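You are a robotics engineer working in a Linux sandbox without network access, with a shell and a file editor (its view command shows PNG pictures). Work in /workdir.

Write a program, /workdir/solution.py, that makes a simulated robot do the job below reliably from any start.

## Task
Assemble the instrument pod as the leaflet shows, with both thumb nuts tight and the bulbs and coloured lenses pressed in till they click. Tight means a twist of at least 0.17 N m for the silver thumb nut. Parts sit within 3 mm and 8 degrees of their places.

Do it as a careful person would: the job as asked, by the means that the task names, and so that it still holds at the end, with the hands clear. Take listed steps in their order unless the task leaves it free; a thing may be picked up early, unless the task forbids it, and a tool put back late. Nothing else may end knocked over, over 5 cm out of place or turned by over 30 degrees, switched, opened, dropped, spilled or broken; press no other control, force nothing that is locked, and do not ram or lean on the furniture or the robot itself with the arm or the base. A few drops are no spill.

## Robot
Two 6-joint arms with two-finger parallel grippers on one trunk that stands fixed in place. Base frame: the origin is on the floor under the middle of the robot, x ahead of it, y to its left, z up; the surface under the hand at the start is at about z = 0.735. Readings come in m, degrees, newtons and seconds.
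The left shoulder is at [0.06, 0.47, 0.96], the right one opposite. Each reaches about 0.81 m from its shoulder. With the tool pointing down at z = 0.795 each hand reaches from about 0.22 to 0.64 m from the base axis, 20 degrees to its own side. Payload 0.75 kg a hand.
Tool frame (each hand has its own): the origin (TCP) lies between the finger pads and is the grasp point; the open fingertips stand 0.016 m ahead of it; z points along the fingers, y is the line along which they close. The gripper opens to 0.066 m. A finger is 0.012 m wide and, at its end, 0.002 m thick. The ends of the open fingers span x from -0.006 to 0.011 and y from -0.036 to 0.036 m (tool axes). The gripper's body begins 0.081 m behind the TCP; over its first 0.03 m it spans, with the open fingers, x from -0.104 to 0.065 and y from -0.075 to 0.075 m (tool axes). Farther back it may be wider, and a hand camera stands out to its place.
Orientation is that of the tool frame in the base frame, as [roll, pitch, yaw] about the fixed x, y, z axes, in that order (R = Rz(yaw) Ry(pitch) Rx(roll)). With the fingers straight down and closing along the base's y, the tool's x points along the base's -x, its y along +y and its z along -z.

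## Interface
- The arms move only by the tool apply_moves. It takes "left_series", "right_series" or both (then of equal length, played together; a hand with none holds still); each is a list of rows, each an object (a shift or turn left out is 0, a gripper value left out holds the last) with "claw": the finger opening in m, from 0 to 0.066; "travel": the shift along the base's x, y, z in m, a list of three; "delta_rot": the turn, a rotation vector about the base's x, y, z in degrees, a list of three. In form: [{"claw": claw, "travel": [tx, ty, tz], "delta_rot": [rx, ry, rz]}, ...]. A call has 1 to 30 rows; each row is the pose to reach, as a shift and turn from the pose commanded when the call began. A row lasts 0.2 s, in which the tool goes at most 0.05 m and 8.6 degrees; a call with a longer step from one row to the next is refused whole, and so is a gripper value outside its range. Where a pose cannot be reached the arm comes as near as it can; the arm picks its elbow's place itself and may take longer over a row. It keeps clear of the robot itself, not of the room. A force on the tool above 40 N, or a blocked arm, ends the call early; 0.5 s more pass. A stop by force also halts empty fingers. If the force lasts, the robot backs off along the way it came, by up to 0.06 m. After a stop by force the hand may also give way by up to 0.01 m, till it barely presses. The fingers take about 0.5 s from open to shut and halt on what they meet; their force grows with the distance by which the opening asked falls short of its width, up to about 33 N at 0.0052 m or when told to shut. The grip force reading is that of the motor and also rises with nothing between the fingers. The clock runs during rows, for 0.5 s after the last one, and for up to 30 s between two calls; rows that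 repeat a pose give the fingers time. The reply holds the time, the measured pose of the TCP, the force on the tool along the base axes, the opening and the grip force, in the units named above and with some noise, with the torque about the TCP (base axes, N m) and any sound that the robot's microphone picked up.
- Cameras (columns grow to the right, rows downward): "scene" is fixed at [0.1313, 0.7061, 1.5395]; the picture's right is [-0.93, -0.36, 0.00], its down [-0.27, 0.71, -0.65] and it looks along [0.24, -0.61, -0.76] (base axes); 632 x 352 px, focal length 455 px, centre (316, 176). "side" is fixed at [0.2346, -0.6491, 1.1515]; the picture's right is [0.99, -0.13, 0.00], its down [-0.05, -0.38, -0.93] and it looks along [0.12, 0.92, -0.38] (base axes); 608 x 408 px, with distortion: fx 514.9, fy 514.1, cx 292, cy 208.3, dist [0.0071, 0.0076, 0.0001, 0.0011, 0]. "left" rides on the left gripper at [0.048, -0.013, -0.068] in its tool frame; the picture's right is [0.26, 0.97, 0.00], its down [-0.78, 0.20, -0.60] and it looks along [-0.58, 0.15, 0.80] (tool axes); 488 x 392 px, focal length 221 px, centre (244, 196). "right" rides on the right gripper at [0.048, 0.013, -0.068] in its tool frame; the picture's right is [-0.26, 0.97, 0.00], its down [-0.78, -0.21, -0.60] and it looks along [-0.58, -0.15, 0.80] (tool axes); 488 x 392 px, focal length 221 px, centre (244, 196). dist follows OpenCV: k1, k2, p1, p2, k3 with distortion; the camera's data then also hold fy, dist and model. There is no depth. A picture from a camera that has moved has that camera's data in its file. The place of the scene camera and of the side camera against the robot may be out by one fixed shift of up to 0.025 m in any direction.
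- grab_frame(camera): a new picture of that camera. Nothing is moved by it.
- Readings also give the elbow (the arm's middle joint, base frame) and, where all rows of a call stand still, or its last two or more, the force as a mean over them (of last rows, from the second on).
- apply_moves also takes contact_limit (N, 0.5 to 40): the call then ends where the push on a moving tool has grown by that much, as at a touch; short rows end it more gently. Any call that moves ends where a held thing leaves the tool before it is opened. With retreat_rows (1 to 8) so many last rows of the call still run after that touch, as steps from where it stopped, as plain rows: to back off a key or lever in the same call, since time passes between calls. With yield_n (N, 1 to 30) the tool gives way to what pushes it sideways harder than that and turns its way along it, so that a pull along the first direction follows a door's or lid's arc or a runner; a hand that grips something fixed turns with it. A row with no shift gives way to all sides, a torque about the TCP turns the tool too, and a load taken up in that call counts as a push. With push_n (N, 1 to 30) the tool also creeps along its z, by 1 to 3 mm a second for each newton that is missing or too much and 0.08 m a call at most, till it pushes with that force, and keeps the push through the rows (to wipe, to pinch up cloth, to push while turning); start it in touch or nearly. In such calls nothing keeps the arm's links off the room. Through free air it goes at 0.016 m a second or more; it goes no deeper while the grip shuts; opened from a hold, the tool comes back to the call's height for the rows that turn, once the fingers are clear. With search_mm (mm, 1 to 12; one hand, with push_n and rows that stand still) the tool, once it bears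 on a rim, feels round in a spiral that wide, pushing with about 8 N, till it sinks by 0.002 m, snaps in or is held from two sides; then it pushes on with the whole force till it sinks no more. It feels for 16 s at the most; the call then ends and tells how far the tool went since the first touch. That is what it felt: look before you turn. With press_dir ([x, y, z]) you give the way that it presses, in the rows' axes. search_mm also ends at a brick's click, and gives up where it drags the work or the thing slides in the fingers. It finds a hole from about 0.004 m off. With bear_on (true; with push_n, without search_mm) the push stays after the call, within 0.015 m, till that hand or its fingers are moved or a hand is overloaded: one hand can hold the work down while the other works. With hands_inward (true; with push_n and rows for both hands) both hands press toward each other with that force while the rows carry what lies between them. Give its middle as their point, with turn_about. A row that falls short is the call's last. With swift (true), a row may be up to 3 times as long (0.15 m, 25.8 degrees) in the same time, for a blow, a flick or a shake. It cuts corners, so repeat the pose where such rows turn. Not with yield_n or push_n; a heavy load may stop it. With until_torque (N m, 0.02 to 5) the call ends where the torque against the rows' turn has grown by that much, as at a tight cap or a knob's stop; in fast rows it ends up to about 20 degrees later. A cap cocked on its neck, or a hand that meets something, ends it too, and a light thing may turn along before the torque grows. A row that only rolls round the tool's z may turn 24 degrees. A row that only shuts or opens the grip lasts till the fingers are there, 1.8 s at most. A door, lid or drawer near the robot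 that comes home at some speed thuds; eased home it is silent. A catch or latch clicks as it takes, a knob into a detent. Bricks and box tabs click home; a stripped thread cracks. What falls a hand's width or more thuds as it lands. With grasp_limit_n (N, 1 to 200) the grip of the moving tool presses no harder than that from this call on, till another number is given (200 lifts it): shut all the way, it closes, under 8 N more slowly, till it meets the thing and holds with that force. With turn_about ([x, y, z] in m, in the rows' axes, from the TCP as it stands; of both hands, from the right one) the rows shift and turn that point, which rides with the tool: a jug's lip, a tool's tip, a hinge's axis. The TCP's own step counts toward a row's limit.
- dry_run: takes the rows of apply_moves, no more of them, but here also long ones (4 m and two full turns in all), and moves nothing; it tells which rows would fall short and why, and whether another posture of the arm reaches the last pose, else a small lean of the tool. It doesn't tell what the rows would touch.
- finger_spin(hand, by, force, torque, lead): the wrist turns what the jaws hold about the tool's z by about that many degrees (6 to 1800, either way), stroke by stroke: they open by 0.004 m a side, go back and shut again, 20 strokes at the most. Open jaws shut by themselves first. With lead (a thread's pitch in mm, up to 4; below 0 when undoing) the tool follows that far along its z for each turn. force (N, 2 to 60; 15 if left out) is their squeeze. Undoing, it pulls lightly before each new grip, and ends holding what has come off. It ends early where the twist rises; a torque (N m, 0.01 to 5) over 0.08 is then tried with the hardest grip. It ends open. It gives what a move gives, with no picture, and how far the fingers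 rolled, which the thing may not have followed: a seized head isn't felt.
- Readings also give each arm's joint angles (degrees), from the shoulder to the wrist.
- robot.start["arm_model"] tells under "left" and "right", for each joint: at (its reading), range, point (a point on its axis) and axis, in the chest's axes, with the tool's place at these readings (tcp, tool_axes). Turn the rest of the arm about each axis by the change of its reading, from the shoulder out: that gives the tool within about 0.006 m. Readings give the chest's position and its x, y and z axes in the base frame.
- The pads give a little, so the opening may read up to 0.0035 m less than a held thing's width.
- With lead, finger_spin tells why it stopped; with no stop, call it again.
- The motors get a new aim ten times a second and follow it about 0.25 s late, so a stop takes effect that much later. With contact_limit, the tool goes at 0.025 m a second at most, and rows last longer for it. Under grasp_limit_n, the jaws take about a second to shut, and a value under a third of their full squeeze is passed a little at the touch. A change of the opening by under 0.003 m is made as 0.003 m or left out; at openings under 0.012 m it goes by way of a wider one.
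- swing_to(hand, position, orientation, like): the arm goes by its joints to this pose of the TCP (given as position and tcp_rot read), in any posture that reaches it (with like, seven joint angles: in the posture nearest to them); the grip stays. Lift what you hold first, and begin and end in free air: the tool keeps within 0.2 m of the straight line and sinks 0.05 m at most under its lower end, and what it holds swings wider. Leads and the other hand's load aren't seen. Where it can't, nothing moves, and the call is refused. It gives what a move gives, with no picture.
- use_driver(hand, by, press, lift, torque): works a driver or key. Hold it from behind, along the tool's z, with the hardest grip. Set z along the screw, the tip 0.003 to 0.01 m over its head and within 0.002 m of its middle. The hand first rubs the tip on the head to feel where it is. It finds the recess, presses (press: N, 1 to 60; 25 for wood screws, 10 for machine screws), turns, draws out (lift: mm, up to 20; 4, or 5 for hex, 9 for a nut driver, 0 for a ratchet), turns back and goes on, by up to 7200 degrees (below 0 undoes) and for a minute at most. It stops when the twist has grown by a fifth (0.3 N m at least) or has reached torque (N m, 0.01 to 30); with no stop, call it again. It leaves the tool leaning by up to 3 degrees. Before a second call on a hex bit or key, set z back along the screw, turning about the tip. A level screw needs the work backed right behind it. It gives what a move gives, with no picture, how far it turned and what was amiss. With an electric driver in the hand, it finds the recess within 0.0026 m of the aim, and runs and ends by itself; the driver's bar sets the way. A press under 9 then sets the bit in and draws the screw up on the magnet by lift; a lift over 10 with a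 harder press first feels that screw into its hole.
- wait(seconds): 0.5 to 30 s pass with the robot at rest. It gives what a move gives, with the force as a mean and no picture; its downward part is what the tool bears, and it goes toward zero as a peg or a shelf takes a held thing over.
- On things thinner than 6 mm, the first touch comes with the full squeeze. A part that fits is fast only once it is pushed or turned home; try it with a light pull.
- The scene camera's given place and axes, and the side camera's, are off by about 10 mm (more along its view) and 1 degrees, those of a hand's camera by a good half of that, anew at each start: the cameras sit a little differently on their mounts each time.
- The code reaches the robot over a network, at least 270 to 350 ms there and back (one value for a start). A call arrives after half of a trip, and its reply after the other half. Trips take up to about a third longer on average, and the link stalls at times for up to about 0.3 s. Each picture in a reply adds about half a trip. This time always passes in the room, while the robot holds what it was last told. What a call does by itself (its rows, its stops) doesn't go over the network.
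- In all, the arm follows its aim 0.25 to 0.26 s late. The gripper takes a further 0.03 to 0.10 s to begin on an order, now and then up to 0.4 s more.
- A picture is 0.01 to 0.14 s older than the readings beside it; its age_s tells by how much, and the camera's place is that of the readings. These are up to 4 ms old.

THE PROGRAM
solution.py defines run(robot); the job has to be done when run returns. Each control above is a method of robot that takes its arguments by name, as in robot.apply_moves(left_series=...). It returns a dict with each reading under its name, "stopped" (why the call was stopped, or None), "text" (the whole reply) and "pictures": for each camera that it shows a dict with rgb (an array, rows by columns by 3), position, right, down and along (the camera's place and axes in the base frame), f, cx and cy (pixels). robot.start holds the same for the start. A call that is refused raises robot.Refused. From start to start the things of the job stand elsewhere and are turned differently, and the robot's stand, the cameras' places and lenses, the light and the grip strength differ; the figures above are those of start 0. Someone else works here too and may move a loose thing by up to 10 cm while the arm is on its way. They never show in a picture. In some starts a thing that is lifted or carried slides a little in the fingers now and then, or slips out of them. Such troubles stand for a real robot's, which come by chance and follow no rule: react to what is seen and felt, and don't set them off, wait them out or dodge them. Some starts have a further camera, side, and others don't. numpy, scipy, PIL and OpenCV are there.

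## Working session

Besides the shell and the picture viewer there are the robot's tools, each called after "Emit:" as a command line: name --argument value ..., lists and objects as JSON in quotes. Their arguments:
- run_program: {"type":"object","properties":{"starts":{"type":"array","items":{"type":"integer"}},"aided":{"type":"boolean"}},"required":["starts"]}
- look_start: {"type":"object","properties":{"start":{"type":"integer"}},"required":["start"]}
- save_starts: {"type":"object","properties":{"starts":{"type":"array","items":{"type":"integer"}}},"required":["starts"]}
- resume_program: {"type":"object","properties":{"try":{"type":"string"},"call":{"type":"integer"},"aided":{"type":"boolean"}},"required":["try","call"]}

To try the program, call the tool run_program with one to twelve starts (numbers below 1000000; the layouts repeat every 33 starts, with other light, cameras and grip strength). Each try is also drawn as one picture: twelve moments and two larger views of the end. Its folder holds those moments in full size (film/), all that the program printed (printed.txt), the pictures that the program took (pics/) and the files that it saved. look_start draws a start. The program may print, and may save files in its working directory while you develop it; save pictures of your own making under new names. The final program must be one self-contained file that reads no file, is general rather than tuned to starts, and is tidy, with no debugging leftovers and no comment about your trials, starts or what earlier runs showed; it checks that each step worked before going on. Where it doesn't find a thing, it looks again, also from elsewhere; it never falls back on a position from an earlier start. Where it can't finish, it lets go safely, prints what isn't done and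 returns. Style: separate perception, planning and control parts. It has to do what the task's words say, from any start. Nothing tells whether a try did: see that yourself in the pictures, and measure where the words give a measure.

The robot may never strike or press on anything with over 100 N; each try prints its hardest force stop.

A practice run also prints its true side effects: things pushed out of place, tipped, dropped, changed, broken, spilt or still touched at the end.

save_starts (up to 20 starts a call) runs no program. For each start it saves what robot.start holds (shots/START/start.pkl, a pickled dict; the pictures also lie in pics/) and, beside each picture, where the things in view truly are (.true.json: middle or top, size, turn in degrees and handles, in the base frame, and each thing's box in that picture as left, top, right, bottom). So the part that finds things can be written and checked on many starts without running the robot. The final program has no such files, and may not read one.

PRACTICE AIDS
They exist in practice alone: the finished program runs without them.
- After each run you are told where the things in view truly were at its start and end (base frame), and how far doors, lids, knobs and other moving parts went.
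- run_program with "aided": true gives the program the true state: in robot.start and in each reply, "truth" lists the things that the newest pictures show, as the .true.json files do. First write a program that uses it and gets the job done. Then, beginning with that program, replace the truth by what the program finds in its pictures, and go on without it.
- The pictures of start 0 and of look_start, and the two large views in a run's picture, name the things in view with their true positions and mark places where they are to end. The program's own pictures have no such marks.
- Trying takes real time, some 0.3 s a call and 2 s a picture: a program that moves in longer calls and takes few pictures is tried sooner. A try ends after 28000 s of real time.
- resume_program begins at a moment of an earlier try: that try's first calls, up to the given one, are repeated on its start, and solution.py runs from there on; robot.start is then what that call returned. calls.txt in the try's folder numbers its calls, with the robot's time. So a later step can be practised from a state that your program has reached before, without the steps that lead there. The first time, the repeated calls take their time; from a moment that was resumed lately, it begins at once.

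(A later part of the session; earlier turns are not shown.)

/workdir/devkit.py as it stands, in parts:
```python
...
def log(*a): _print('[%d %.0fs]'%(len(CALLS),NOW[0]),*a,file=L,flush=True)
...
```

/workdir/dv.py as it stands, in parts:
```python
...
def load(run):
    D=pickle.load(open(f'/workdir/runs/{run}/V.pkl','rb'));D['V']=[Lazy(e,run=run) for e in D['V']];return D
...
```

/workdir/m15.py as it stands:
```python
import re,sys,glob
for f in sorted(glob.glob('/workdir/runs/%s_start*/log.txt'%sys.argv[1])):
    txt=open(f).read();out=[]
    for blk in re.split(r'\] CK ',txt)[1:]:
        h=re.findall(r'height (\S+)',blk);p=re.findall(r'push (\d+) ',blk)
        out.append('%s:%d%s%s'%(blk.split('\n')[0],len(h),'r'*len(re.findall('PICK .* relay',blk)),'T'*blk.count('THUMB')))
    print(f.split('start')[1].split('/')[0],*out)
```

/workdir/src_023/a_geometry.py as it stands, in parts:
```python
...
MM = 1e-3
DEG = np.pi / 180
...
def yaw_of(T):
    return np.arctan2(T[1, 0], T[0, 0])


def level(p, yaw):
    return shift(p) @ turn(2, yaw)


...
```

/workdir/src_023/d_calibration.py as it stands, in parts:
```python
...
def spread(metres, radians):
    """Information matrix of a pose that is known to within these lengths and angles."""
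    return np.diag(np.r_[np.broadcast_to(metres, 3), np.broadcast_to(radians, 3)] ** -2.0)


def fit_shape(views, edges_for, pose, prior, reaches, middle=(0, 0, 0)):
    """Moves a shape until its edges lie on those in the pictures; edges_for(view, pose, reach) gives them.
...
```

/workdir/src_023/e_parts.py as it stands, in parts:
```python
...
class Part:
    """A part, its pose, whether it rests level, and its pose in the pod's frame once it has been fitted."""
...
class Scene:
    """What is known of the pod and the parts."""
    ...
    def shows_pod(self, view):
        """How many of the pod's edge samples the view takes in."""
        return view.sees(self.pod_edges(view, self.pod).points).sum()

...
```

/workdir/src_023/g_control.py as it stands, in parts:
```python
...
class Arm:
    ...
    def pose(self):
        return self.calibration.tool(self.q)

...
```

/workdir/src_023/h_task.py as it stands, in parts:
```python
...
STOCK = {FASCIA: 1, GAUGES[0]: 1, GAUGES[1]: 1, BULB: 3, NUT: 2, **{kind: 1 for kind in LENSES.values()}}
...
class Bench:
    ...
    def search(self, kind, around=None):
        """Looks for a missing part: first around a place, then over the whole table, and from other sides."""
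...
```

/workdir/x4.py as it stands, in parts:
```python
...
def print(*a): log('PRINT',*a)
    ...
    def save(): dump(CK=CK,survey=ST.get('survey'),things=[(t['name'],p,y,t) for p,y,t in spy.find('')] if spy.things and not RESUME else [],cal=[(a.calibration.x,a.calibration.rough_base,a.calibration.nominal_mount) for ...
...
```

```bash
cd /workdir && sed -n '/CK 6/,/CK 7/p' runs/023_start92/log.txt | sed -n '/DRY/,$p' | grep -v "settle" | cut -c1-160 | sed -n 17,75p
```

```text
[581 1057s]   SHORT [0.36 0.28 0.27 0.32] w 23.5 | yaw -56 z 43 pod -3.0 [-4 5]
[583 1059s]   nut seen [0.9 0.2]
[590 1068s]   SHORT [0.40 0.34 0.35 0.26] w 23.5 | yaw -58 z 43 pod -3.0 [-3 5]
[592 1070s]   nut seen [1.2 0.2]
[599 1079s]   SHORT [0.38 0.36 0.34 0.32] w 23.4 | yaw -58 z 43 pod -4.0 [-3 5]
[601 1081s]   nut seen [1.4 0.2]
[604 1086s] PRINT Trying again: the pod has moved
[604 1086s] TEAM 0 0 108 [18 -84 40]
[611 1097s]   pod 0.73/49 [2.3 0.8 -0.6 0.1 -0.1 -4.4]
[614 1104s]   push 12 [-0.8 -0.1 0.5 -0.2 0.0 0.3] [-1 0 9]
[616 1105s]   pod 0.64/29 [-0.0 -1.7 -0.6 0.1 0.0 0.3]
[620 1112s]   pod 0.84/194 [0.1 2.2 0.2 0.0 0.2 -1.1]
[629 1132s]   DRY [0.05 0.07 0.05 0.09] w 36.3 | yaw -58 z 44 pod -6.0 [-5 -2]
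[630 1132s]   nut seen [-0.3 1.3]
[637 1142s]   SHORT [0.17 0.16 0.11 0.22] w 23.4 | yaw -59 z 44 pod -20.0 [-30 4]
[639 1143s]   nut seen [-1.1 0.8]
[647 1154s]   SHORT [0.18 0.18 0.18 0.21] w 23.8 | yaw -58 z 44 pod -36.0 [-52 18]
[649 1156s]   nut seen [0.2 1.5]
[658 1169s]   SHORT [0.19 0.23 0.18 0.22] w 23.5 | yaw -58 z 44 pod -49.0 [-69 32]
[660 1170s]   nut seen [-0.1 -0.4]
[667 1180s]   SHORT [0.16 0.20 0.19 0.15] w 23.5 | yaw -58 z 44 pod -65.0 [-83 53]
[669 1181s]   nut seen [-0.1 -0.5]
[677 1192s]   SHORT [0.23 0.19 0.22 0.13] w 23.8 | yaw -58 z 44 pod -81.0 [-91 78]
[679 1194s]   nut seen [-0.5 -0.0]
[686 1203s]   SHORT [0.11 0.24 0.16 0.16] w 23.4 | yaw -58 z 44 pod 265.0 [-93 103]
[688 1205s]   nut seen [-0.6 1.1]
[695 1214s]   SHORT [0.22 0.17 0.14 0.22] w 23.4 | yaw -59 z 44 pod 250.0 [-87 127]
[697 1215s]   nut seen [0.1 0.1]
[704 1225s]   SHORT [0.33 0.21 0.29 0.25] w 23.4 | yaw -58 z 44 pod 246.0 [-87 127]
[706 1226s]   nut seen [-2.6 -5.6]
[715 1239s]   SHORT [0.29 0.32 0.23 0.23] w 23.5 | yaw -59 z 44 pod 244.0 [-88 127]
[722 1248s]   pod 0.02/8 [6.1 -12.3 0.2 0.0 0.0 -1.9]
[724 1250s]   pod 0.00/0 [0.0 0.0 0.0 0.0 0.0 0.0]
[726 1253s]   pod 0.04/3 [0.6 1.5 0.0 -0.0 -0.0 -0.5]
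[729 1258s]   pod 0.39/14 [7.8 10.2 0.5 -0.1 0.0 0.0]
[729 1258s] PRINT Trying again: the pod was not found
[729 1258s] TEAM 0 0 108 [10 -93 40]
[735 1267s]   pod 0.06/4 [0.9 -0.1 -0.0 0.0 0.0 0.5]
[739 1273s]   pod 0.12/28 [2.2 0.3 -0.2 -0.0 -0.1 10.5]
[741 1276s]   pod 0.13/9 [6.2 -1.3 0.0 -0.0 0.0 1.6]
[744 1280s]   pod 0.07/18 [-2.7 -2.7 -0.9 -0.0 0.1 7.1]
[745 1282s] PRINT Trying again: the pod was not found
[745 1282s] TEAM 0 0 108 [10 -93 40]
[752 1292s]   pod 0.06/4 [1.6 -0.1 -0.1 0.0 -0.0 0.0]
[756 1299s]   pod 0.16/36 [1.9 0.5 -0.3 -0.1 -0.1 12.0]
[758 1301s]   pod 0.12/9 [2.3 -3.0 -0.0 0.0 0.0 2.9]
[761 1306s]   pod 0.09/23 [-2.3 1.7 0.3 -0.1 -0.0 2.2]
[762 1308s] PRINT Trying again: the pod was not found
[762 1308s] TEAM 0 0 108 [10 -93 40]
[769 1318s]   pod 0.06/4 [0.1 -0.4 0.1 -0.0 0.0 0.7]
[773 1324s]   pod 0.24/54 [0.3 -0.0 0.4 0.1 -0.3 17.3]
[775 1326s]   pod 0.09/7 [8.3 -2.4 -0.1 -0.0 0.0 1.0]
[778 1331s]   pod 0.09/23 [-3.9 0.6 0.2 -0.1 -0.0 4.8]
[779 1333s] PRINT Trying again: the pod was not found
[779 1333s] TEAM 0 0 108 [10 -93 40]
[786 1343s]   pod 0.04/3 [0.5 -1.0 -0.1 0.0 -0.0 0.3]
[790 1349s]   pod 0.14/32 [0.5 1.1 -0.0 -0.0 -0.1 12.4]
[792 1352s]   pod 0.07/5 [7.1 -1.6 -0.1 -0.0 0.0 1.6]
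[795 1356s]   pod 0.07/18 [-2.7 -2.8 -0.7 -0.0 -0.0 9.6]
```

```bash
cd /workdir && sed -n '1,/CK 3/p' runs/023_start91/log.txt | grep -v "settle\|push [369]" | cut -c1-170 | head -90
```

```text
[31 40s] calibrated left 13 [2 5 3 2 2 3 8 9 2 2 3 2 1] stand 178
[62 79s] calibrated right 13 [1 2 3 2 4 3 2 2 4 4 3 2 4 4] stand 164
[62 79s]   pod 0.97/1137 [0.4 -0.1 -0.5 0.1 -0.5 -0.1]
[62 79s] stock fasci[116 -1 14] t1 speed[-36 322 13] t12 fuel [64 195 17] t0 bulb[-124 212 6] t90 bulb[-68 62 6] t90 bulb[-81 122 6] t90 thumb[105 -146 6] t0 thumb[136 -3
[62 79s] CK 0
[62 79s] SEAT bulb (25, -8, 4.6)
[67 116s]   inspect bulb left [-69 61 6] 0.85/t90 0.85/t90 0.52/t90 0.29/t180 views 2
[68 118s] PICK bulb left final 45/-45 roll-0 cost 1.5 open 24/24
[73 125s]   pick share 0.76 [-0.1 2.9 -0.1 0.3 0.0 0.4]
[77 132s]   held 0.66/44 [1.4 -0.0 0.8 0.0 -0.0 0.0] open 10.8
[78 134s] REFUSED swing_to it found no way there; nothing moved
[80 141s] REFUSED swing_to it found no way there; nothing moved
[83 147s]   held 0.82/54 [0.1 0.0 0.1 -0.0 -0.1 -0.0] open 10.8
[83 147s]   pod 0.99/137 [-0.4 1.2 0.2 0.4 -0.1 0.2]
[85 150s]   held 0.86/57 [0.0 0.0 0.0 -0.0 -0.0 -0.0] open 10.8
[85 150s]   pod 0.95/97 [0.1 0.2 -0.1 0.2 -0.1 0.0]
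[92 163s]   height 3.3
[93 163s]   truth bulb [26 -8 23] t1 y-60; pod [0 0] 0
[96 168s]   push 12 [-0.2 -0.0 -0.1 -0.5 0.2 -0.0] [-0 1 8]
[97 170s]   push 15 [-0.5 0.0 -0.2 -0.4 0.2 0.1] [-1 0 13]
[98 171s]   push 18 [-0.6 0.0 -0.4 -0.3 0.2 0.0] [-2 0 16]
[99 172s]   push 21 [-0.5 0.0 -0.6 -0.4 0.2 0.2] [0 1 20]
[100 174s]    > apply_moves None heard: snap
[100 174s]   push 24 [-0.8 -0.2 -1.5 -0.4 0.3 0.3] [1 -2 22]
[101 176s]   push 10 [-0.9 -0.1 -0.2 -0.1 0.3 0.1] [-2 -1 9]
[102 178s]   push 4 [-0.2 -0.1 -0.0 0.0 -0.0 -0.1] [1 -4 1]
[110 190s]   pod 0.97/533 [-3.4 -1.0 -1.0 0.3 -0.3 -0.2]
[110 190s]   pod 0.97/533 [-0.0 -0.0 -1.0 0.3 -0.3 0.0]
[110 190s]   sits True
[110 190s]   truth bulb [25 -7 18] t0 y-59; pod [-2 -1] 0
[110 190s] CK 1
[110 190s] SEAT bulb (0, -8, 4.6)
[114 199s]   inspect bulb left [-81 122 6] 0.76/t90 0.76/t90 0.47/t90 0.34/t180 views 2
[115 204s] PICK bulb left relay -8/-7 roll-0 cost 2.6 open 24/24
[118 208s]   pick share 0.84 [-0.1 -0.1 -0.0 0.0 0.1 0.6]
[122 215s]   held 0.74/64 [0.1 -0.1 0.3 -0.0 0.0 0.1] open 10.8
[124 218s]   held 0.89/77 [0.0 -0.0 -0.1 0.0 0.0 -0.1] open 10.8
[132 233s]   inspect bulb left [141 178 6] 0.86/t90 0.85/t90 0.33/t90 0.33/t90 0.30/t0 views 2
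[133 235s] PICK bulb left final 45/-45 roll-0 cost 1.0 open 24/24
[140 245s]   pick share 0.75 [0.4 -1.0 0.0 -0.6 0.0 1.9]
[143 252s]    > apply_moves None heard: thud, thud
[145 254s]   held 0.72/50 [-0.5 -0.3 -0.1 0.1 0.1 0.1] open 10.8
[149 261s]   held 0.78/53 [0.0 0.1 -0.1 0.1 -0.0 0.1] open 10.8
[149 261s]   pod 0.93/149 [1.1 -0.1 1.1 0.2 -0.1 0.2]
[151 264s]   held 0.84/57 [-0.0 0.1 -0.1 -0.1 -0.1 -0.1] open 10.8
[151 264s]   pod 0.95/146 [0.1 0.3 -0.3 0.3 -0.0 -0.0]
[157 275s]   height 1.5
[158 275s]   truth bulb [-0 -8 21] t1 y-45; bulb [25 -7 18] t0 y-59; pod [-2 -2] 0
[161 280s]   push 12 [-0.6 -0.5 -0.3 -0.6 0.3 0.3] [0 2 8]
[162 282s]   push 15 [-0.6 -0.5 -0.5 -0.5 0.2 0.3] [2 -2 10]
[163 283s]   push 18 [-0.6 -0.5 -0.6 -0.5 0.2 0.3] [-0 2 16]
[164 285s]   push 21 [-0.6 -0.6 -0.6 -0.4 0.2 0.2] [-1 2 18]
[165 286s]   push 24 [-0.6 -0.6 -0.6 -0.4 0.2 0.2] [-0 2 21]
[166 288s]    > apply_moves None heard: snap
[166 288s]   push 27 [-0.6 -0.8 -1.6 -0.6 0.2 0.2] [1 0 23]
[167 290s]   push 11 [-0.1 -0.2 -0.0 -0.3 0.2 0.2] [1 -3 10]
[168 292s]   push 4 [-0.1 -0.0 0.1 -0.0 0.0 0.1] [-0 -2 2]
[174 301s]   pod 0.94/524 [-1.0 -1.6 -0.9 0.2 -0.6 -0.4]
[174 301s]   pod 0.94/524 [-0.0 -0.0 -0.9 0.2 -0.6 0.0]
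[174 301s]   sits True
[174 301s]   truth bulb [-0 -8 18] t0 y-45; bulb [25 -8 18] t0 y-60; pod [-3 -2] 0
[174 301s] CK 2
[174 301s] SEAT bulb (-25, -8, 4.6)
[178 311s] LOSE bulb [-124 212 6]
[187 324s] stock fasci[116 -1 14] t1 speed[-36 322 13] t12 fuel [64 195 17] t0 thumb[105 -146 6] t0 thumb[136 -311 2] t90 green[-155 -97 -4] t90 blue [-80 -335 -4] t90 re
[187 324s] stock fasci[116 -1 14] t1 speed[-36 322 13] t12 fuel [64 195 17] t0 thumb[105 -146 6] t0 thumb[136 -311 2] t90 green[-155 -97 -4] t90 blue [-80 -335 -4] t90 re
[208 352s] stock fasci[116 -1 14] t1 speed[-36 322 13] t12 fuel [64 195 17] t0 thumb[105 -146 6] t0 thumb[136 -311 2] t90 green[-155 -97 -4] t90 blue [-80 -335 -4] t90 re
[208 352s] stock fasci[116 -1 14] t1 speed[-36 322 13] t12 fuel [64 195 17] t0 thumb[105 -146 6] t0 thumb[136 -311 2] t90 green[-155 -97 -4] t90 blue [-80 -335 -4] t90 re
[231 386s] stock fasci[116 -1 14] t1 speed[-36 322 13] t12 fuel [64 195 17] t0 thumb[105 -146 6] t0 thumb[136 -311 2] t90 green[-155 -97 -4] t90 blue [-80 -335 -4] t90 re
[231 386s] stock fasci[116 -1 14] t1 speed[-36 322 13] t12 fuel [64 195 17] t0 thumb[105 -146 6] t0 thumb[136 -311 2] t90 green[-155 -97 -4] t90 blue [-80 -335 -4] t90 re
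[231 386s]   FAILED in inspect the bulb was not where it had been
[231 386s]   FAILED in fit the bulb was not where it had been
[231 386s] PRINT Trying again: the bulb was not where it had been
[231 386s] SEAT bulb (-25, -8, 4.6)
[253 416s] stock fasci[116 -1 14] t1 speed[-36 322 13] t12 fuel [64 195 17] t0 thumb[105 -146 6] t0 thumb[136 -311 2] t90 green[-155 -97 -4] t90 blue [-80 -335 -4] t90 re
[253 416s] stock fasci[116 -1 14] t1 speed[-36 322 13] t12 fuel [64 195 17] t0 thumb[105 -146 6] t0 thumb[136 -311 2] t90 green[-155 -97 -4] t90 blue [-80 -335 -4] t90 re
[276 449s] stock fasci[116 -1 14] t1 speed[-36 322 13] t12 fuel [64 195 17] t0 thumb[105 -146 6] t0 thumb[136 -311 2] t90 green[-155 -97 -4] t90 blue [-80 -335 -4] t90 re
[276 449s] stock fasci[116 -1 14] t1 speed[-36 322 13] t12 fuel [64 195 17] t0 thumb[105 -146 6] t0 thumb[136 -311 2] t90 green[-155 -97 -4] t90 blue [-80 -335 -4] t90 re
[276 449s]   FAILED in fit no bulb was found
[276 449s] PRINT Trying again: no bulb was found
[276 449s] SEAT bulb (-25, -8, 4.6)
[298 479s] stock fasci[116 -1 14] t1 speed[-36 322 13] t12 fuel [64 195 17] t0 thumb[105 -146 6] t0 thumb[136 -311 2] t90 green[-155 -97 -4] t90 blue [-80 -335 -4] t90 re
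[298 479s] stock fasci[116 -1 14] t1 speed[-36 322 13] t12 fuel [64 195 17] t0 thumb[105 -146 6] t0 thumb[136 -311 2] t90 green[-155 -97 -4] t90 blue [-80 -335 -4] t90 re
[321 512s] stock fasci[116 -1 14] t1 speed[-36 322 13] t12 fuel [64 195 17] t0 thumb[105 -146 6] t0 thumb[136 -311 2] t90 green[-155 -97 -4] t90 blue [-80 -335 -4] t90 re
[321 512s] stock fasci[116 -1 14] t1 speed[-36 322 13] t12 fuel [64 195 17] t0 thumb[105 -146 6] t0 thumb[136 -311 2] t90 green[-155 -97 -4] t90 blue [-80 -335 -4] t90 re
[321 512s]   FAILED in fit no bulb was found
[321 512s] PRINT Trying again: no bulb was found
[321 512s] SEAT bulb (-25, -8, 4.6)
[343 543s] stock fasci[116 -1 14] t1 speed[-36 322 13] t12 fuel [64 195 17] t0 thumb[105 -146 6] t0 thumb[136 -311 2] t90 green[-155 -97 -4] t90 blue [-80 -335 -4] t90 re
[343 543s] stock fasci[116 -1 14] t1 speed[-36 322 13] t12 fuel [64 195 17] t0 thumb[105 -146 6] t0 thumb[136 -311 2] t90 green[-155 -97 -4] t90 blue [-80 -335 -4] t90 re
```

```bash
cd /workdir && sed -n '/CK 6/,/CK 7/p' runs/023_start83/log.txt | sed -n '/TEAM/,$p' | grep -v "settle\|SHORT\|LONG th\|nut seen \[" | cut -c1-130 | head -50;  grep -n "def pod_edges" -A22 src/e_parts.py; sed -n '/^def fit_shape/,/^def /p' src/d_calibration.py | head -42
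```

```text
[402 674s] TEAM 0 0 108 [-22 -88 40]
[407 682s]   pod 0.68/49 [-0.2 0.1 0.0 0.2 0.2 -0.4]
[410 689s]   push 12 [-0.7 -0.8 0.0 -0.1 -0.1 0.2] [-3 -2 10]
[412 690s]   pod 0.70/26 [0.3 -1.1 -0.5 0.0 -0.0 0.2]
[416 697s]   pod 0.85/142 [2.2 2.8 0.5 0.0 0.1 -2.1]
[417 699s] PRINT Trying again: the pod has moved
[417 699s] TEAM 0 0 108 [-25 -102 40]
[423 707s]   pod 0.64/46 [0.1 0.4 -0.1 0.2 0.2 -0.2]
[426 715s]   push 12 [0.6 -0.7 -0.1 -0.0 -0.2 0.0] [0 -1 10]
[497 946s]    > apply_moves stopped in row 6 (left hand): the torque grew by the amount asked; the commanded pose is now the measu
[498 946s]   LONG STOP w 23.6 | yaw -58 z 44 pod -2.0 [-2 -12]
[501 951s]   push 12 [0.0 -0.4 0.3 0.0 -0.3 0.1] [1 1 10]
[510 966s]   DRY [0.12 0.11 0.12 0.05] w 36.4 | yaw -58 z 44 pod -2.0 [-2 -13]
[595 1077s] PRINT Trying again: the pod has moved
[595 1077s] TEAM 0 0 108 [-26 -102 40]
[602 1088s]   pod 0.63/46 [3.0 -1.6 -0.1 0.3 0.2 -3.3]
[605 1095s]   push 12 [0.8 -0.1 -0.1 0.2 -0.2 -0.2] [4 3 11]
[607 1096s]   pod 0.72/26 [-0.1 -0.9 -0.2 0.1 -0.0 -0.1]
[611 1103s]   pod 0.79/136 [1.4 1.0 0.5 -0.0 0.1 -0.1]
[612 1105s] PRINT Trying again: the pod has moved
[612 1105s] TEAM 0 0 108 [12 -118 40]
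[618 1113s]   pod 0.62/45 [-1.7 1.0 0.2 0.1 0.0 -0.1]
[621 1120s]   push 12 [1.7 -0.0 0.7 0.1 -0.4 0.0] [1 0 10]
[623 1122s]   pod 0.81/29 [1.7 -1.8 -0.5 0.1 0.0 -0.3]
[627 1128s]   pod 0.80/135 [1.5 2.2 0.3 0.0 0.1 -2.4]
[628 1130s] PRINT Trying again: the pod has moved
[628 1130s] TEAM 0 0 108 [5 -132 40]
[634 1138s]   pod 0.64/47 [-0.0 1.3 0.2 0.2 -0.1 -0.1]
[637 1145s]   push 12 [-1.7 -0.5 0.4 -0.2 -0.1 0.3] [-3 -3 11]
[639 1147s]   pod 0.81/30 [0.5 -1.8 -0.5 0.1 -0.1 -0.1]
[649 1164s]   DRY [0.06 0.07 0.03 0.09] w 36.4 | yaw -99 z 43 pod -7.0 [-5 -40]
[693 1223s]   pod 0.76/201 [1.1 0.9 -0.4 0.1 0.1 -0.9]
[693 1223s]   pod 0.76/200 [0.0 -0.0 -0.4 0.1 0.1 -0.0]
[693 1223s]   sits score 0.91 [0.9 0.9 -0.1 -1.4 -1.6 -0.0]
[693 1223s]   sits True
[693 1223s]   truth nut [0 95 44] t0 y-101; pod [-4 -39] -8
[693 1223s] PRINT A thumb nut is tight, with a twist of 0.28 N m read.
[693 1223s] CK 7
429:    def pod_edges(self, view, pose, _=None):
430-        """The edges of the pod, or of the fascia on it, that the fitted parts don't hide from a camera."""
431-        covers = self.fitted(FASCIA)
432-        edges = FASCIA_EDGES.moved(covers[0].seat) if covers else POD_EDGES
433-        screens = [s.moved(pose @ p.seat) for p in self.fitted(*((NUT, *LENSES.values()) if covers else ()))
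434-                   for s in p.kind.solids]
435-        return unscreened(view, from_above(view, edges.moved(pose)), screens)
436-
437-    def dials_in_place(self, view):
438-        """Checks the pod's place by the gauges' dials, all that shows of it through the holes of a held fascia."""
439-        if not self.fitted(*GAUGES):
440-            return True
441-        dials = joined([(p.kind.marks + flat_edges(circle(0, 0, p.kind.radius / MM - 5.2, 40), DIAL + 0.7, LIGHT))
442-                        .moved(p.seat) for p in self.fitted(*GAUGES)])
443-        fit = fit_shape([view], rigid(dials), self.pod, spread([5 * MM, 5 * MM, 0.3 * MM], 0.2 * DEG), (9, 6, 4, 3, 2))
444-        return fit.expected < 20 or (fit.share > 0.45 and np.linalg.norm(gap(self.pod, fit.pose)[:2]) < 6 * MM)
445-
446-    def shows_pod(self, view):
447-        """How many of the pod's edge samples the view takes in."""
448-        return view.sees(self.pod_edges(view, self.pod).points).sum()
449-
450-    def guess_pod(self, views):
451-        return rough_pod(views, self.fitted(FASCIA), yaw_of(self.pod))
def fit_shape(views, edges_for, pose, prior, reaches, middle=(0, 0, 0)):
    """Moves a shape until its edges lie on those in the pictures; edges_for(view, pose, reach) gives them.

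    The cameras' poses are each a little off, so the matches are counted for each picture by itself.
    """
    start = pose
    for reach in reaches:
        found = [match_edges(v, edges_for(v, pose, reach), reach) for v in views]
        centre = carry(pose, middle)
        step, information = robust_step(
            np.vstack([m.rows(centre) for m in found]), np.concatenate([m.offset for m in found]),
            np.concatenate([m.weight for m in found]), reach / 4, prior, untwist(start @ inv(pose), centre))
        pose = twist(step, centre) @ pose
    if len(views) == 1:
        return Fit(pose, information, found[0].good(), found[0].expected)
    singles = [fit_shape([v], edges_for, pose, spread(0.7 * MM, 0.1 * DEG), (3, 2, 2), middle) for v in views]
    return Fit(pose, information, sum(f.good for f in singles), sum(f.expected for f in singles))


@dataclass
class Fit:
    pose: np.ndarray
    information: np.ndarray
    good: int
    expected: int

    @property
    def share(self):
        return self.good / max(self.expected, 1)


def from_above(view, edges):
```

```bash
cd /workdir && cat > b.py <<'EOF'
from dv import *
D=load('023_start91')
last=None
for i,(k,kw,r) in enumerate(D['calls'][:180]):
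    for t in r.get('truth') or []:
        if 'bulb' in t['name'] and t['centre'][0]<.285 or 'bulb' in t['name'] and t['centre'][2]<.7:
            s=(tuple(t['centre']),t.get('yaw'))
            if s!=last: print(i,k,r.get('t'),s)
            last=s
for i in range(108,146):
    k,kw,r=D['calls'][i]
    if k!='grab_frame': print(i,k[:5],r['t'],np.array(r['left_position']),np.array(r['left_tcp_rot']).round(),np.array(r['left_elbow']))
EOF
python3 b.py | cut -c1-150
```

```text
0 swing_to 2.1 ((0.244, 0.375, 0.751), 137.0)
74 apply_moves 129.8 ((0.244, 0.375, 0.751), 138.0)
141 apply_moves 250.4 ((0.183, 0.383, 0.714), 33.0)
142 apply_moves 251.7 ((0.34, 0.007, 0.01), -95.0)
143 apply_moves 254.4 ((0.341, 0.007, 0.006), -81.0)
108 swing 189.8 [0.36 0.16 0.87] [180.  15. 167.] [0.15 0.36 1.23]
110 swing 195.8 [0.29 0.28 0.84] [180.  -0. 141.] [0.13 0.41 1.25]
112 swing 198.7 [0.27 0.27 0.83] [-180.   20. -164.] [0.1  0.41 1.26]
114 apply 203.8 [0.27 0.27 0.83] [-180.   20. -164.] [0.1  0.41 1.26]
115 swing 206.0 [0.29 0.28 0.83] [179.  -8. 159.] [0.15 0.4  1.24]
116 apply 208.3 [0.29 0.28 0.79] [179.  -8. 159.] [0.18 0.38 1.23]
118 apply 211.5 [0.29 0.28 0.77] [180.  -8. 159.] [0.19 0.37 1.22]
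119 apply 212.8 [0.29 0.28 0.77] [180.  -8. 159.] [0.19 0.37 1.22]
120 apply 215.4 [0.29 0.28 0.84] [180.  -8. 159.] [0.15 0.4  1.24]
122 swing 218.2 [0.51 0.34 0.83] [-180.   -8.   91.] [0.26 0.4  1.18]
124 apply 221.4 [0.51 0.34 0.77] [-180.   -8.   91.] [0.28 0.39 1.15]
125 apply 223.8 [0.51 0.34 0.77] [-180.   -8.   91.] [0.29 0.39 1.15]
126 apply 225.1 [0.51 0.34 0.77] [180.  -8.  91.] [0.29 0.39 1.15]
127 apply 227.9 [0.51 0.34 0.83] [180.  -8.  90.] [0.26 0.4  1.18]
128 swing 229.9 [0.51 0.34 0.84] [179.  -0. 164.] [0.26 0.41 1.19]
130 swing 232.6 [0.49 0.32 0.83] [ 180.   20. -141.] [0.23 0.39 1.2 ]
132 apply 234.8 [0.49 0.32 0.83] [ 180.   20. -141.] [0.23 0.39 1.2 ]
133 swing 236.0 [0.5  0.32 0.88] [-176.   22. -139.] [0.2  0.4  1.22]
134 swing 237.9 [0.48 0.34 0.85] [-179.    3.  177.] [0.22 0.42 1.21]
135 swing 239.9 [0.48 0.34 0.85] [-163.   13.  135.] [0.24 0.45 1.21]
136 swing 241.8 [0.51 0.35 0.88] [173.  44.  85.] [0.25 0.48 1.2 ]
137 swing 243.0 [0.51 0.35 0.83] [-180.   44.   90.] [0.28 0.48 1.17]
138 apply 245.3 [0.51 0.35 0.79] [-179.   44.   90.] [0.3  0.48 1.15]
140 apply 248.6 [0.51 0.35 0.76] [-180.   44.   90.] [0.31 0.48 1.13]
141 apply 250.4 [0.51 0.35 0.76] [-179.   44.   90.] [0.31 0.48 1.13]
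142 apply 251.7 [0.51 0.35 0.76] [-180.   44.   90.] [0.31 0.48 1.13]
143 apply 254.4 [0.51 0.35 0.83] [-180.   44.   90.] [0.28 0.48 1.17]
145 swing 256.4 [0.51 0.35 0.93] [166.  43.  80.] [0.22 0.48 1.22]
```

```bash
cd /workdir && grep "PRINT Try\|GAVE\|EXC\|THUMB\|thud" runs/023_start*/log.txt | grep -v "start92\|pod has moved\|no bulb" | sed 's/runs.023_start//; s/.log.txt//' | cut -c1-150; python3 m15.py 023 2>/dev/null | cut -c1-200; cat > b.py <<'EOF'
from dv import *
import sys
KINDS={k.name:k for k in STOCK}
for run in ('023_start92','023_start71','023_start83','023_start77','023_start76'):
  D=load(run)
  for n in (6,7):
    cks={c['n']:c for c in D['CK']}
    if n+1 not in cks: continue
    ck=cks[n+1];sc=Scene();sc.pod=cks[n]['pod'];sc.parts=[Part(KINDS[k],*r) for k,*r in ck['parts']];out=[]
    for e in D['V']:
        if cks[n]['call']<e['call']<ck['call'] and e['by'].startswith(('draw_tight','approach')):
            v=e['v'];prior = spread([5 * MM, 5 * MM, MM], [0.3 * DEG, 0.3 * DEG, 3 * DEG])
            fit = fit_shape([v], sc.pod_edges, sc.pod, prior, (12, 8, 6, 4, 3, 2, 2))
            out.append('%s%.0f/%d/%d'%('A' if e['by'][0]=='a' else '',fit.share*100,fit.expected,sc.shows_pod(v)))
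            if fit.share>.55 and fit.good>=30: sc.pod=level([*fit.pose[:2, 3], 0], yaw_of(fit.pose))
    print(run[-2:],n,*out[:28])
EOF
python3 b.py
```

```text
68:[173 286s] THUMB
68:[249 408s] PRINT Trying again: the speedometer has moved
68:[1105 1916s] THUMB
69:[1040 1874s] PRINT Trying again: the fingers did not shut on the blue lens as they should
69:[1057 1902s] PRINT Trying again: the fingers did not shut on the blue lens as they should
71:[1094 1828s] PRINT Trying again: the fingers did not shut on the blue lens as they should
76:[254 433s] PRINT Trying again: the speedometer is no longer held
76:[289 495s] PRINT Trying again: the speedometer was not where it had been
77:[1162 1942s] PRINT Trying again: the blue lens would not go into its place
79:[137 234s] PRINT Trying again: the bulb has moved
79:[151 255s] PRINT Trying again: the bulb was not where it had been
91:[143 252s]    > apply_moves None heard: thud, thud
91:[231 386s] PRINT Trying again: the bulb was not where it had been
98:[115 203s] PRINT Trying again: the bulb has moved
98:[127 221s] PRINT Trying again: the bulb was not where it had been
67 0:1r 1:1r 2:1r 3:1 4:1 5:1 6:2 7:1 8:1r 9:2 10:2
68 0:1r 1:1T 2:1 3:1rr 4:1r 5:1 6:1 7:2 8:1 9:1 10:1rT
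69 0:1r 1:1r 2:1r 3:1 4:1 5:1 6:1 7:1 8:1 9:4r 10:1
71 0:1 1:1 2:1 3:1 4:1 5:1 6:1 7:1 8:1r 9:1r 10:4r
73 0:1r 1:1r 2:1r 3:1 4:1 5:1 6:1 7:2r 8:1 9:1r 10:1
76 0:1 1:1 2:1r 3:3 4:1 5:1 6:1r 7:1 8:1r 9:1r 10:1r
77 0:1 1:1r 2:1r 3:1 4:1 5:4 6:1 7:1 8:1 9:15r 10:1r
79 0:1r 1:1 2:1 3:1 4:1 5:1r 6:1 7:2 8:1r 9:2r 10:1r
83 0:1r 1:1 2:1 3:1 4:1 5:1 6:4 7:1 8:1 9:1r 10:1r
91 0:1 1:1r 2:0 3:1 4:1 5:1 6:1 7:1 8:1r 9:3 10:1
92 0:1 1:1T 2:1r 3:1 4:1 5:1 6:1r 7:0 8:0r 9:0 10:0r
98 0:1 1:1r 2:1r 3:1 4:2r 5:2r 6:2 7:1 8:2 9:1r 10:1r
92 6 A72/67/116 A94/48/75 78/168/238 76/166/231 75/167/230 76/165/226 76/160/220 80/158/220 76/162/223 70/159/221 72/158/217 73/151/214 77/151/211 A70/67/115 A63/46/72 77/160/229 15/158/223 3/157/215 3/172/215 1/150/218 2/157/218 4/111/221 1/140/223 3/107/228 A6/70/118 A3/69/118 A4/69/117 A4/69/118
92 7
71 6 A71/90/142 A85/41/67 73/166/230 75/168/236 73/157/224 73/164/227 75/157/222 74/151/231 78/165/234 76/168/235 69/169/243 72/162/230 72/167/239 A66/98/143 A90/42/65 75/163/225 77/165/234 74/164/230
71 7 A84/145/205 A65/60/110 62/21/48 83/24/43 78/27/47 82/22/47 79/24/43 77/22/48 67/21/49 87/23/47 A89/130/209 A63/63/110 84/19/48 81/21/48 67/18/44 83/23/54 71/17/44 55/20/48
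83 6 A72/72/116 A72/39/63 A47/55/100 A67/39/64 76/181/259 70/183/256 72/183/255 73/181/256 77/182/256 69/182/256 71/181/255 71/182/254 70/181/254 69/183/254 A60/73/121 A67/39/61 A60/72/112 A72/39/62 A41/58/103 A74/39/66 16/179/244 20/192/238 16/167/232 15/169/235
83 7 A69/49/98 A80/138/198 72/155/211 74/159/219 73/158/221 73/155/221 74/164/222 72/163/223 71/164/224 75/165/224 72/166/225 70/167/225 76/168/228 68/168/229 76/168/227 76/168/230 72/167/227
77 6 A66/70/117 A98/40/66 82/152/206 86/145/207 85/124/189 84/134/198 88/124/180 86/137/197 87/122/179 87/123/180 85/134/200 84/127/189 81/129/191 89/134/198 84/129/191
77 7 A89/115/165 A69/153/227 66/47/80 69/45/78 65/46/80 62/45/79 67/45/79 67/46/82 59/44/79 76/45/81 70/46/81 74/46/79 60/47/81 A95/110/155 A64/140/217 60/45/78 67/43/72 77/43/76
76 6 A74/185/271 A86/51/80 78/192/265 76/196/271 74/193/269 77/190/263 78/194/274 77/192/273 75/194/272 77/191/269 77/201/284 78/194/276 74/200/282 76/202/282 76/198/284
76 7 A78/54/99 A82/124/192 83/134/201 79/127/192 78/134/199 74/139/202 82/147/212 A82/57/105 A79/127/198 82/133/198 80/134/203 82/134/199 A75/56/104 A87/142/214 78/172/233 77/180/253 80/174/239 80/179/248 79/181/250 81/177/242 78/183/254
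```

```bash
cd /workdir && sed -n '/CK 9/,/CK 10/p' runs/023_start77/log.txt | grep -v "push \|settle\|   pod " | sed -E 's/truth //; s/(green|lens) \[2[45] -[78] 49[^;]*;//; s/^\[([0-9]+) [0-9]+s\] +/\1 /' | cut -c1-125 | head -78
```

```text
1039 CK 9
1039 SEAT blue lens (0, -8, 40.1)
1043 inspect blue lens right [5 -234 6] 0.85/t90 0.85/t90 0.63/t180 0.63/t0 0.61/t90 views 2
1044 PICK blue lens right relay 0/0 roll-0 cost 2.4 open 25/25
1047 pick share 0.88 [-0.7 -1.1 0.0 -0.0 0.0 0.5]
1051 held 0.94/58 [1.0 0.1 0.2 -0.0 0.0 -0.0] open 11.3
1053 held 0.92/57 [0.0 0.0 0.0 -0.0 0.0 0.0] open 11.3
1062 inspect blue lens left [-100 -218 6] 0.86/t90 0.86/t90 0.68/t90 0.62/t90 0.58/t90 views 2
1063 PICK blue lens left final 38/-52 roll0 cost 0.9 open 25/25
1069 pick share 0.95 [1.7 1.3 -0.0 0.3 -0.2 2.2]
1073 held 0.90/37 [0.4 -0.2 0.4 -0.0 0.0 -0.0] open 11.3
1077 held 0.81/35 [0.2 -0.1 -0.0 -0.0 -0.0 -0.0] open 11.3
1079 held 0.75/33 [0.1 -0.0 -0.2 -0.0 -0.1 -0.0] open 11.3
1082 height 8.8
1083 lens [1 -8 56] t6 y-46; pod [-8 3] -7
1085 held 0.70/31 [-0.0 0.0 -0.0 -0.0 -0.0 -0.0] open 11.2
1090 height 8.3
1091 lens [1 -7 56] t5 y-46; pod [-7 2] -7
1093 held 0.80/36 [0.1 -0.1 0.1 -0.0 -0.0 -0.0] open 11.3
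1098 height 9.2
1099 lens [3 -9 56] t5 y-45; pod [-6 2] -7
1101 held 0.80/35 [0.0 0.1 0.2 0.0 0.0 0.0] open 11.3
1106 height 6.4
1107 lens [-2 -8 53] t5 y-45; pod [-5 1] -7
1109 held 0.80/35 [-0.0 -0.1 -0.1 0.0 -0.0 0.0] open 11.3
1114 height 8.9
1115 lens [2 -7 56] t6 y-46; pod [-5 1] -7
1117 held 0.75/33 [0.1 0.2 0.2 -0.0 0.0 -0.0] open 11.3
1122 height 8.5
1123 lens [1 -9 56] t5 y-47; pod [-5 -0] -6
1125 held 0.75/33 [-0.1 -0.1 -0.1 0.0 -0.0 0.0] open 11.3
1130 height 9.1
1131 lens [3 -7 56] t5 y-46; pod [-4 -0] -6
1133 held 0.78/35 [0.0 -0.1 -0.1 0.0 -0.0 0.0] open 11.3
1136 height 9.2
1137 lens [-1 -10 56] t5 y-46; pod [-2 -1] -6
1139 held 0.84/37 [0.0 0.0 0.2 0.0 0.0 0.0] open 11.3
1144 height 8.8
1145 lens [3 -9 56] t5 y-46; pod [-2 -2] -6
1147 held 0.82/36 [-0.0 0.0 -0.0 0.0 -0.0 0.0] open 11.3
1152 height 8.9
1153 lens [-1 -6 56] t5 y-46; pod [-1 -2] -6
1153 FAILED in enter the blue lens would not go into its place
1162 FAILED in fit the blue lens would not go into its place
1162 PRINT Trying again: the blue lens would not go into its place
1162 SEAT blue lens (0, -8, 40.1)
1168 inspect blue lens left [-102 -217 6] 0.80/t90 0.79/t90 0.79/t90 0.58/t90 0.53/t0 views 2
1169 PICK blue lens left final 37/-52 roll-0 cost 1.0 open 25/25
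1175 pick share 0.90 [1.9 1.5 -0.0 0.3 -0.2 1.3]
1179 held 0.95/42 [0.5 -0.3 0.5 -0.0 0.0 -0.0] open 11.3
1182 held 0.84/37 [0.2 -0.1 -0.1 -0.0 -0.0 -0.0] open 11.3
1184 held 0.81/35 [-0.2 0.0 -0.1 -0.0 0.0 -0.0] open 11.3
1189 height 9.2
1190 lens [-2 -10 56] t3 y151; pod [0 -3] -6
1192 held 0.86/38 [0.0 0.1 0.2 -0.0 0.0 -0.0] open 11.3
1197 height 7.9
1198 lens [-1 -8 55] t3 y151; pod [1 -4] -6
1200 held 0.81/35 [-0.0 -0.1 -0.1 -0.0 -0.0 -0.0] open 11.3
1204 height 9.0
1205 lens [1 -10 56] t3 y151; pod [1 -4] -6
1207 held 0.77/33 [0.0 -0.1 0.0 0.0 0.0 0.0] open 11.3
1211 height 8.8
1212 lens [-3 -9 56] t3 y152; pod [2 -5] -6
1214 held 0.84/37 [0.0 0.0 -0.1 0.0 0.0 0.0] open 11.3
1219 height 3.1
1220 lens [-1 -8 51] t3 y152; pod [2 -5] -6
1224 > apply_moves None heard: snap
1232 sits True
1232 lens [-1 -8 49] t0 y152; pod [2 -5] -6
1232 CK 10
```

```bash
cd /workdir && cat > b.py <<'EOF'
import re,glob,collections
H=collections.defaultdict(list)
for f in sorted(glob.glob('runs/02[13]_start*/log.txt')):
    if 'start92' in f: continue
    L=open(f).read().split('\n');seat=None
    for i,l in enumerate(L):
        m=re.search(r'SEAT (.*) \((\S+), (\S+),',l)
        if m: seat=(m[1].split()[-1],float(m[2]),float(m[3]))
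        m=re.search(r'  height (\S+)',l)
        if m and seat[0] in('lens','bulb'):
            c=[(abs(float(a)-seat[1])+abs(float(b)-seat[2]),int(z)) for a,b,z in re.findall(r'\[(\S+) (\S+) (\d+)\] t',L[i+1])]
            if c: H[seat[0],min(c)[1]].append(float(m[1]))
for k in sorted(H): print(k,len(H[k]),min(H[k]),sorted(H[k])[len(H[k])//2],max(H[k]))
EOF
python3 b.py; sed -n '/CK 9/,/CK 10/p' runs/023_start69/log.txt | grep -v "push \|   pod " | sed -E 's/^\[([0-9]+) [0-9]+s\] +/\1 /' | cut -c1-125 | head -30; grep -B8 "did not shut" runs/023_start71/log.txt | cut -c1-140
```

```text
('bulb', 19) 8 -0.9 0.5 1.0
('bulb', 20) 25 0.2 1.1 1.8
('bulb', 21) 20 1.3 1.7 2.1
('bulb', 22) 8 1.0 2.8 3.5
('bulb', 23) 7 2.8 3.3 4.1
('bulb', 24) 3 5.4 6.1 6.2
('bulb', 25) 1 5.5 5.5 5.5
('lens', 50) 5 1.0 1.8 2.7
('lens', 51) 51 1.0 2.4 3.7
('lens', 52) 10 2.0 3.1 4.2
('lens', 53) 2 5.9 6.4 6.4
('lens', 54) 4 6.5 6.8 6.9
('lens', 55) 3 6.2 6.6 7.9
('lens', 56) 29 6.4 8.8 9.3
1024 CK 9
1024 SEAT blue lens (0, -8, 40.1)
1028 inspect blue lens right [-48 -228 6] 0.88/t90 0.88/t90 0.86/t90 0.73/t180 0.72/t0 views 2
1029 PICK blue lens right final 45/-45 roll0 cost 0.8 open 31/25
1034 pick share 0.78 [-0.7 -0.1 0.0 0.1 0.0 -3.1]
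1037 settle [4.8 2.6 8.7 1.1 -0.8 -0.4]
1040 FAILED in fit the fingers did not shut on the blue lens as they should
1040 PRINT Trying again: the fingers did not shut on the blue lens as they should
1040 SEAT blue lens (0, -8, 40.1)
1047 inspect blue lens right [-44 -227 6] 0.88/t90 0.88/t90 0.77/t180 0.74/t0 0.69/t90 views 2
1048 PICK blue lens right final 37/-52 roll-0 cost 1.9 open 25/25
1051 pick share 0.84 [-0.5 0.1 0.0 0.1 -0.0 -0.8]
1054 settle [3.9 2.2 8.5 1.1 -0.7 -0.4]
1057 FAILED in fit the fingers did not shut on the blue lens as they should
1057 PRINT Trying again: the fingers did not shut on the blue lens as they should
1057 SEAT blue lens (0, -8, 40.1)
1064 inspect blue lens right [-47 -224 6] 0.89/t90 0.87/t90 0.76/t180 0.71/t0 0.63/t90 views 2
1065 PICK blue lens right relay 8/8 roll-0 cost 2.3 open 25/25
1072 pick share 0.95 [0.5 0.1 0.0 0.0 0.0 -0.1]
1073 settle [0.1 -0.3 0.9 0.1 -0.2 -0.0]
1076 held 0.91/52 [-0.0 0.3 -0.0 -0.0 -0.0 -0.0] open 11.6
1078 held 0.91/52 [0.0 -0.0 0.1 0.0 0.0 0.0] open 11.6
1087 inspect blue lens right [54 -261 6] 0.93/t90 0.73/t180 0.72/t90 0.63/t0 0.56/t90 views 2
1088 PICK blue lens right final 37/-52 roll-0 cost 0.7 open 25/25
1091 pick share 0.91 [-0.5 -0.7 0.0 -0.1 0.0 -0.6]
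1092 settle [-0.3 -0.1 0.3 0.1 0.1 0.1]
1095 held 0.82/31 [-0.2 0.5 -0.2 -0.0 -0.0 -0.0] open 11.4
1100 held 0.71/27 [0.4 0.5 -0.5 -0.0 -0.0 -0.0] open 11.4
1102 held 0.90/35 [0.1 -0.1 -0.3 -0.0 -0.0 -0.0] open 11.4
1103 settle [-0.3 0.6 1.0 0.0 -0.2 -0.0]
[1080 1800s]   sits True
[1080 1800s]   truth lens [25 -7 49] t0 y-180; pod [-6 -5] -8
[1080 1800s] CK 9
[1080 1800s] SEAT blue lens (0, -8, 40.1)
[1084 1805s]   inspect blue lens left [-166 -171 -1] 0.81/t180 0.80/t90 0.80/t90 0.67/t90 0.67/t90 views 2
[1085 1812s] PICK blue lens left relay -37/52 MAKESHIFT 0.6 w13 skew0 roll-0 cost 3.6 open 25/25
[1090 1820s]   pick share 0.63 [1.2 1.0 0.0 0.0 0.0 0.0]
[1091 1822s]   settle [0.0 0.6 0.3 -0.3 -0.2 0.1]
[1094 1828s]   FAILED in fit the fingers did not shut on the blue lens as they should
[1094 1828s] PRINT Trying again: the fingers did not shut on the blue lens as they should
```

```bash
cd /workdir && cat > b.py <<'EOF'
from dv import *
D=load('023_start69')
for i in range(1031,1040):
    k,kw,r=D['calls'][i]
    if k!='grab_frame': print(i,k[:5],r['t'],np.array(r['right_position'])*1e3,np.array(r['right_tcp_rot']).round(),np.array(r['right_ft_force']),np.array(r['right_ft_torque']),np.array(r['right_joint angles']),r['right_gripper_width'])
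print([(t['name'][:12],t['centre']) for t in D['calls'][1036][2]['truth']])
V=[e for e in D['V'] if 1030<e['call']<1036]
e=V[-1];print(e['tool'][:3]);Image.fromarray(np.clip(e['v'].rgb,0,255).astype(np.uint8)).save('v/a.png')
EOF
python3 b.py | cut -c1-900; sed -n 1,82p src/f_planning.py
```

```text
1031 swing 1858.7 [ 383.2 -320.1  842.8] [-179.   49.  -87.] [1.3 0.9 2.8] [-0.09 -0.06 -0.02] [  -0.2   20.     0.   125.8   62.9   58.1 -139.6] 0.0304
1032 apply 1861.0 [ 386.3 -321.2  795.9] [-178.   49.  -87.] [ 2.4  0.3 -1.1] [ 0.05 -0.01  0.02] [  -0.3   28.3    0.   125.3   68.1   54.3 -148.3] 0.0304
1034 apply 1864.2 [ 390.3 -321.4  782.8] [-177.   50.  -90.] [-1.6 -0.7 12. ] [ 0.15 -0.22  0.08] [  -0.7   30.7    0.   126.3   74.    52.7 -153. ] 0.0304
1035 apply 1866.2 [ 389.5 -320.2  782.7] [-177.   50.  -90.] [-0.4 -0.1 10.6] [ 0.18 -0.26  0.04] [  -0.5   30.7    0.   126.3   73.9   52.7 -153. ] 0.0304
1036 apply 1868.4 [ 389.6 -320.   782.7] [-178.   50.  -90.] [-0.7 -0.3 11.3] [ 0.12 -0.26  0.05] [  -0.4   30.6    0.   126.3   73.9   52.6 -152.6] 0.0304
1037 apply 1869.6 [ 389.2 -318.8  785.3] [-177.   50.  -89.] [-2.7 -0.8 14.4] [0.14 0.1  0.04] [  -0.4   30.4    0.   126.3   73.7   53.1 -152.6] 0.0
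1038 apply 1870.9 [ 389.8 -320.   782.8] [-177.   50.  -89.] [-0.7 -0.5 10.6] [ 0.08 -0.14  0.06] [  -0.4   30.6    0.   126.3   73.9   52.4 -153. ] 0.0309
1039 apply 1873.6 [ 386.6 -319.2  845.1] [-177.   50.  -89.] [ 1.4  0.2 -1.3] [0.08 0.   0.06] [  -0.4   19.2    0.   127.3   66.4   56.6 -141. ] 0.0309
[('black pod ba', [0.405, -0.087, 0.77]), ('speedometer', [0.412, -0.042, 0.766]), ('fuel gauge', [0.401, -0.14, 0.766]), ('teal pod fas', [0.405, -0.087, 0.778]), ('small panel ', [0.379, -0.092, 0.763]), ('small panel ', [0.429, -0.098, 0.763]), ('small panel ', [0.404, -0.095, 0.763]), ('silver thumb', [0.415, 0.007, 0.789]), ('silver thumb', [0.394, -0.182, 0.789]), ('green warnin', [0.429, -0.098, 0.794]), ('blue warning', [0.368, -0.309, 0.752]), ('red warning ', [0.41, -0.23, 0.752]), ('pod parts bo', [0.434, -0.083, 0.745]), ('yellow patch', [0.564, -0.565, 0.737]), ('yellow plug', [0.659, -0.529, 0.741]), ('yellow plug', [0.659, -0.601, 0.741])]
[[ 0.05 -1.   -0.04 -0.05]
 [-0.7  -0.07  0.71 -0.24]
 [-0.71 -0.01 -0.71  0.04]]


# ======================================================================================
# Planning: room for the hand
# ======================================================================================

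HAND_BODY = [box_corners((-28, 34), (-76, 76), (-112, -70)), box_corners((20, 66), (-28, 28), (-92, -60)),
             box_corners((-106, -20), (-24, 24), (-152, -98)), box_corners((-36, 36), (-36, 36), (-235, -110))]
BODY_FACES = [faces(corners) for corners in HAND_BODY]
FINGER_FACES = faces(FINGER_HULL * MM)
HAND_BALLS = MM * np.array([
    (3, 35, 10, 8), (3, -35, 10, 8), (3, 42, -30, 24), (3, -42, -30, 24), (3, 45, -90, 34), (3, -45, -90, 34),
    (45, 0, -78, 36), (-78, 0, -125, 34), (0, 0, -140, 40), (0, 0, -190, 40)])
KEEP_OUT_FRONT = 0.177
STAND_NORMALS = turn(2, np.linspace(0, 90, 6) * DEG)[:, :2, 0].T
ARM_GAP = 0.02


def wall(outline, bottom, top):
    """Points (m) on an upright wall that follows an outline (mm)."""
    return np.vstack([np.c_[outline[0], np.full(len(outline[0]), z)] for z in np.arange(top, bottom, -9.0)]) * MM


def lattice(x, y, z, step):
    return np.array(list(itertools.product(*(np.arange(a, b + 1, step) for a, b in (x, y, z))))) * MM


def fixed_obstacles():
    """The racks, the board's edge, and the room taken by the leaflet and the things at the table's ends."""
    leaflet = lattice((0, 0), (-330, 330), (20, 280), 22)
    leaflet[:, 0] = 0.215 + 0.5 * leaflet[:, 2]
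    racks = [wall(rounded_box(x, y, *RACK_HALF, 1, 3), 2, 10) for x, y, _ in RACKS]
    return np.vstack([*racks, wall(rounded_box(*BOARD, 1, 3), -1, 0), leaflet,
                      lattice((60, 330), (440, 530), (40, 130), 30), lattice((200, 350), (-510, -420), (20, 110), 30)])


FIXED_OBSTACLES = fixed_obstacles()


def clearance(poses, opening, obstacles):
    """Least distance of the fingers and of the hand's body from the obstacles or the floor, for each pose."""
    poses = np.asarray(poses).reshape(-1, 4, 4)
    result = np.zeros((2, len(poses)))
    middles = poses[:, :3, 3] - 0.1 * poses[:, :3, 2]
    near = np.all((obstacles > middles.min(0) - 0.17) & (obstacles < middles.max(0) + 0.17), 1)
    points = np.c_[obstacles[near], np.ones(near.sum())].astype(np.float32).T
    for k, T in enumerate(poses):
        local = inv(T).astype(np.float32) @ points
        local = local[:, (abs(local[0] + 0.02) < 0.11) & (abs(local[1]) < 0.1) & (abs(local[2] + 0.1) < 0.14)]
        body = min((F @ local).max(0).min(initial=1) for F in BODY_FACES)
        local[1] = abs(local[1]) - opening / 2
        fingers = (FINGER_FACES @ local).max(0).min(initial=1)
        for row, (room, corners) in enumerate(((fingers, finger_corners(opening)), (body, HAND_BODY))):
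            corners = carry(T, np.vstack(corners))
            result[row, k] = min(room, (corners[:, 2] - floor_height(corners)).min())
    return result


def arm_balls(hand, q):
    """The middles of balls round the hand and the forearm, in the robot's frame."""
    frames = joint_frames(hand, q)
    elbow, wrist, tool = frames[2][..., None, :3, 3], frames[3][..., None, :3, 3], frames[-1]
    forearm = wrist + (elbow - wrist) * np.linspace(0.2, 1, 5)[:, None]
    return np.concatenate([placed(tool, HAND_BALLS[:, :3]), forearm], -2)


def arms_apart(balls, others):
    """For each posture of one arm, its least distance from the other arm in any of its postures."""
    radii = np.r_[HAND_BALLS[:, 3], [0.05] * 5]
    distances = cdist(balls.reshape(-1, 3), others.reshape(-1, 3)) - np.resize(radii, others.size // 3)
    return (distances.min(1).reshape(balls.shape[:-1]) - radii).min(-1)


def stand_room(tools, front, opening):
    """Distance of the hand from the edge of the robot's stand, for tool poses in the arm's frame."""
    return np.min([((placed(tools, corners)[..., ::2] - (front, STAND_TOP + 3 * MM)) @ STAND_NORMALS).min(-2).max(-1)
                   for corners in (*finger_corners(opening), *HAND_BODY)], 0)


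def body_room(calibration, q, opening):
    """Room to spare between the hand and the robot itself: truly, and by the readings, which the robot goes by."""
    read, true = forward(calibration.hand, q), inv(calibration.base()) @ calibration.tool(q)
```

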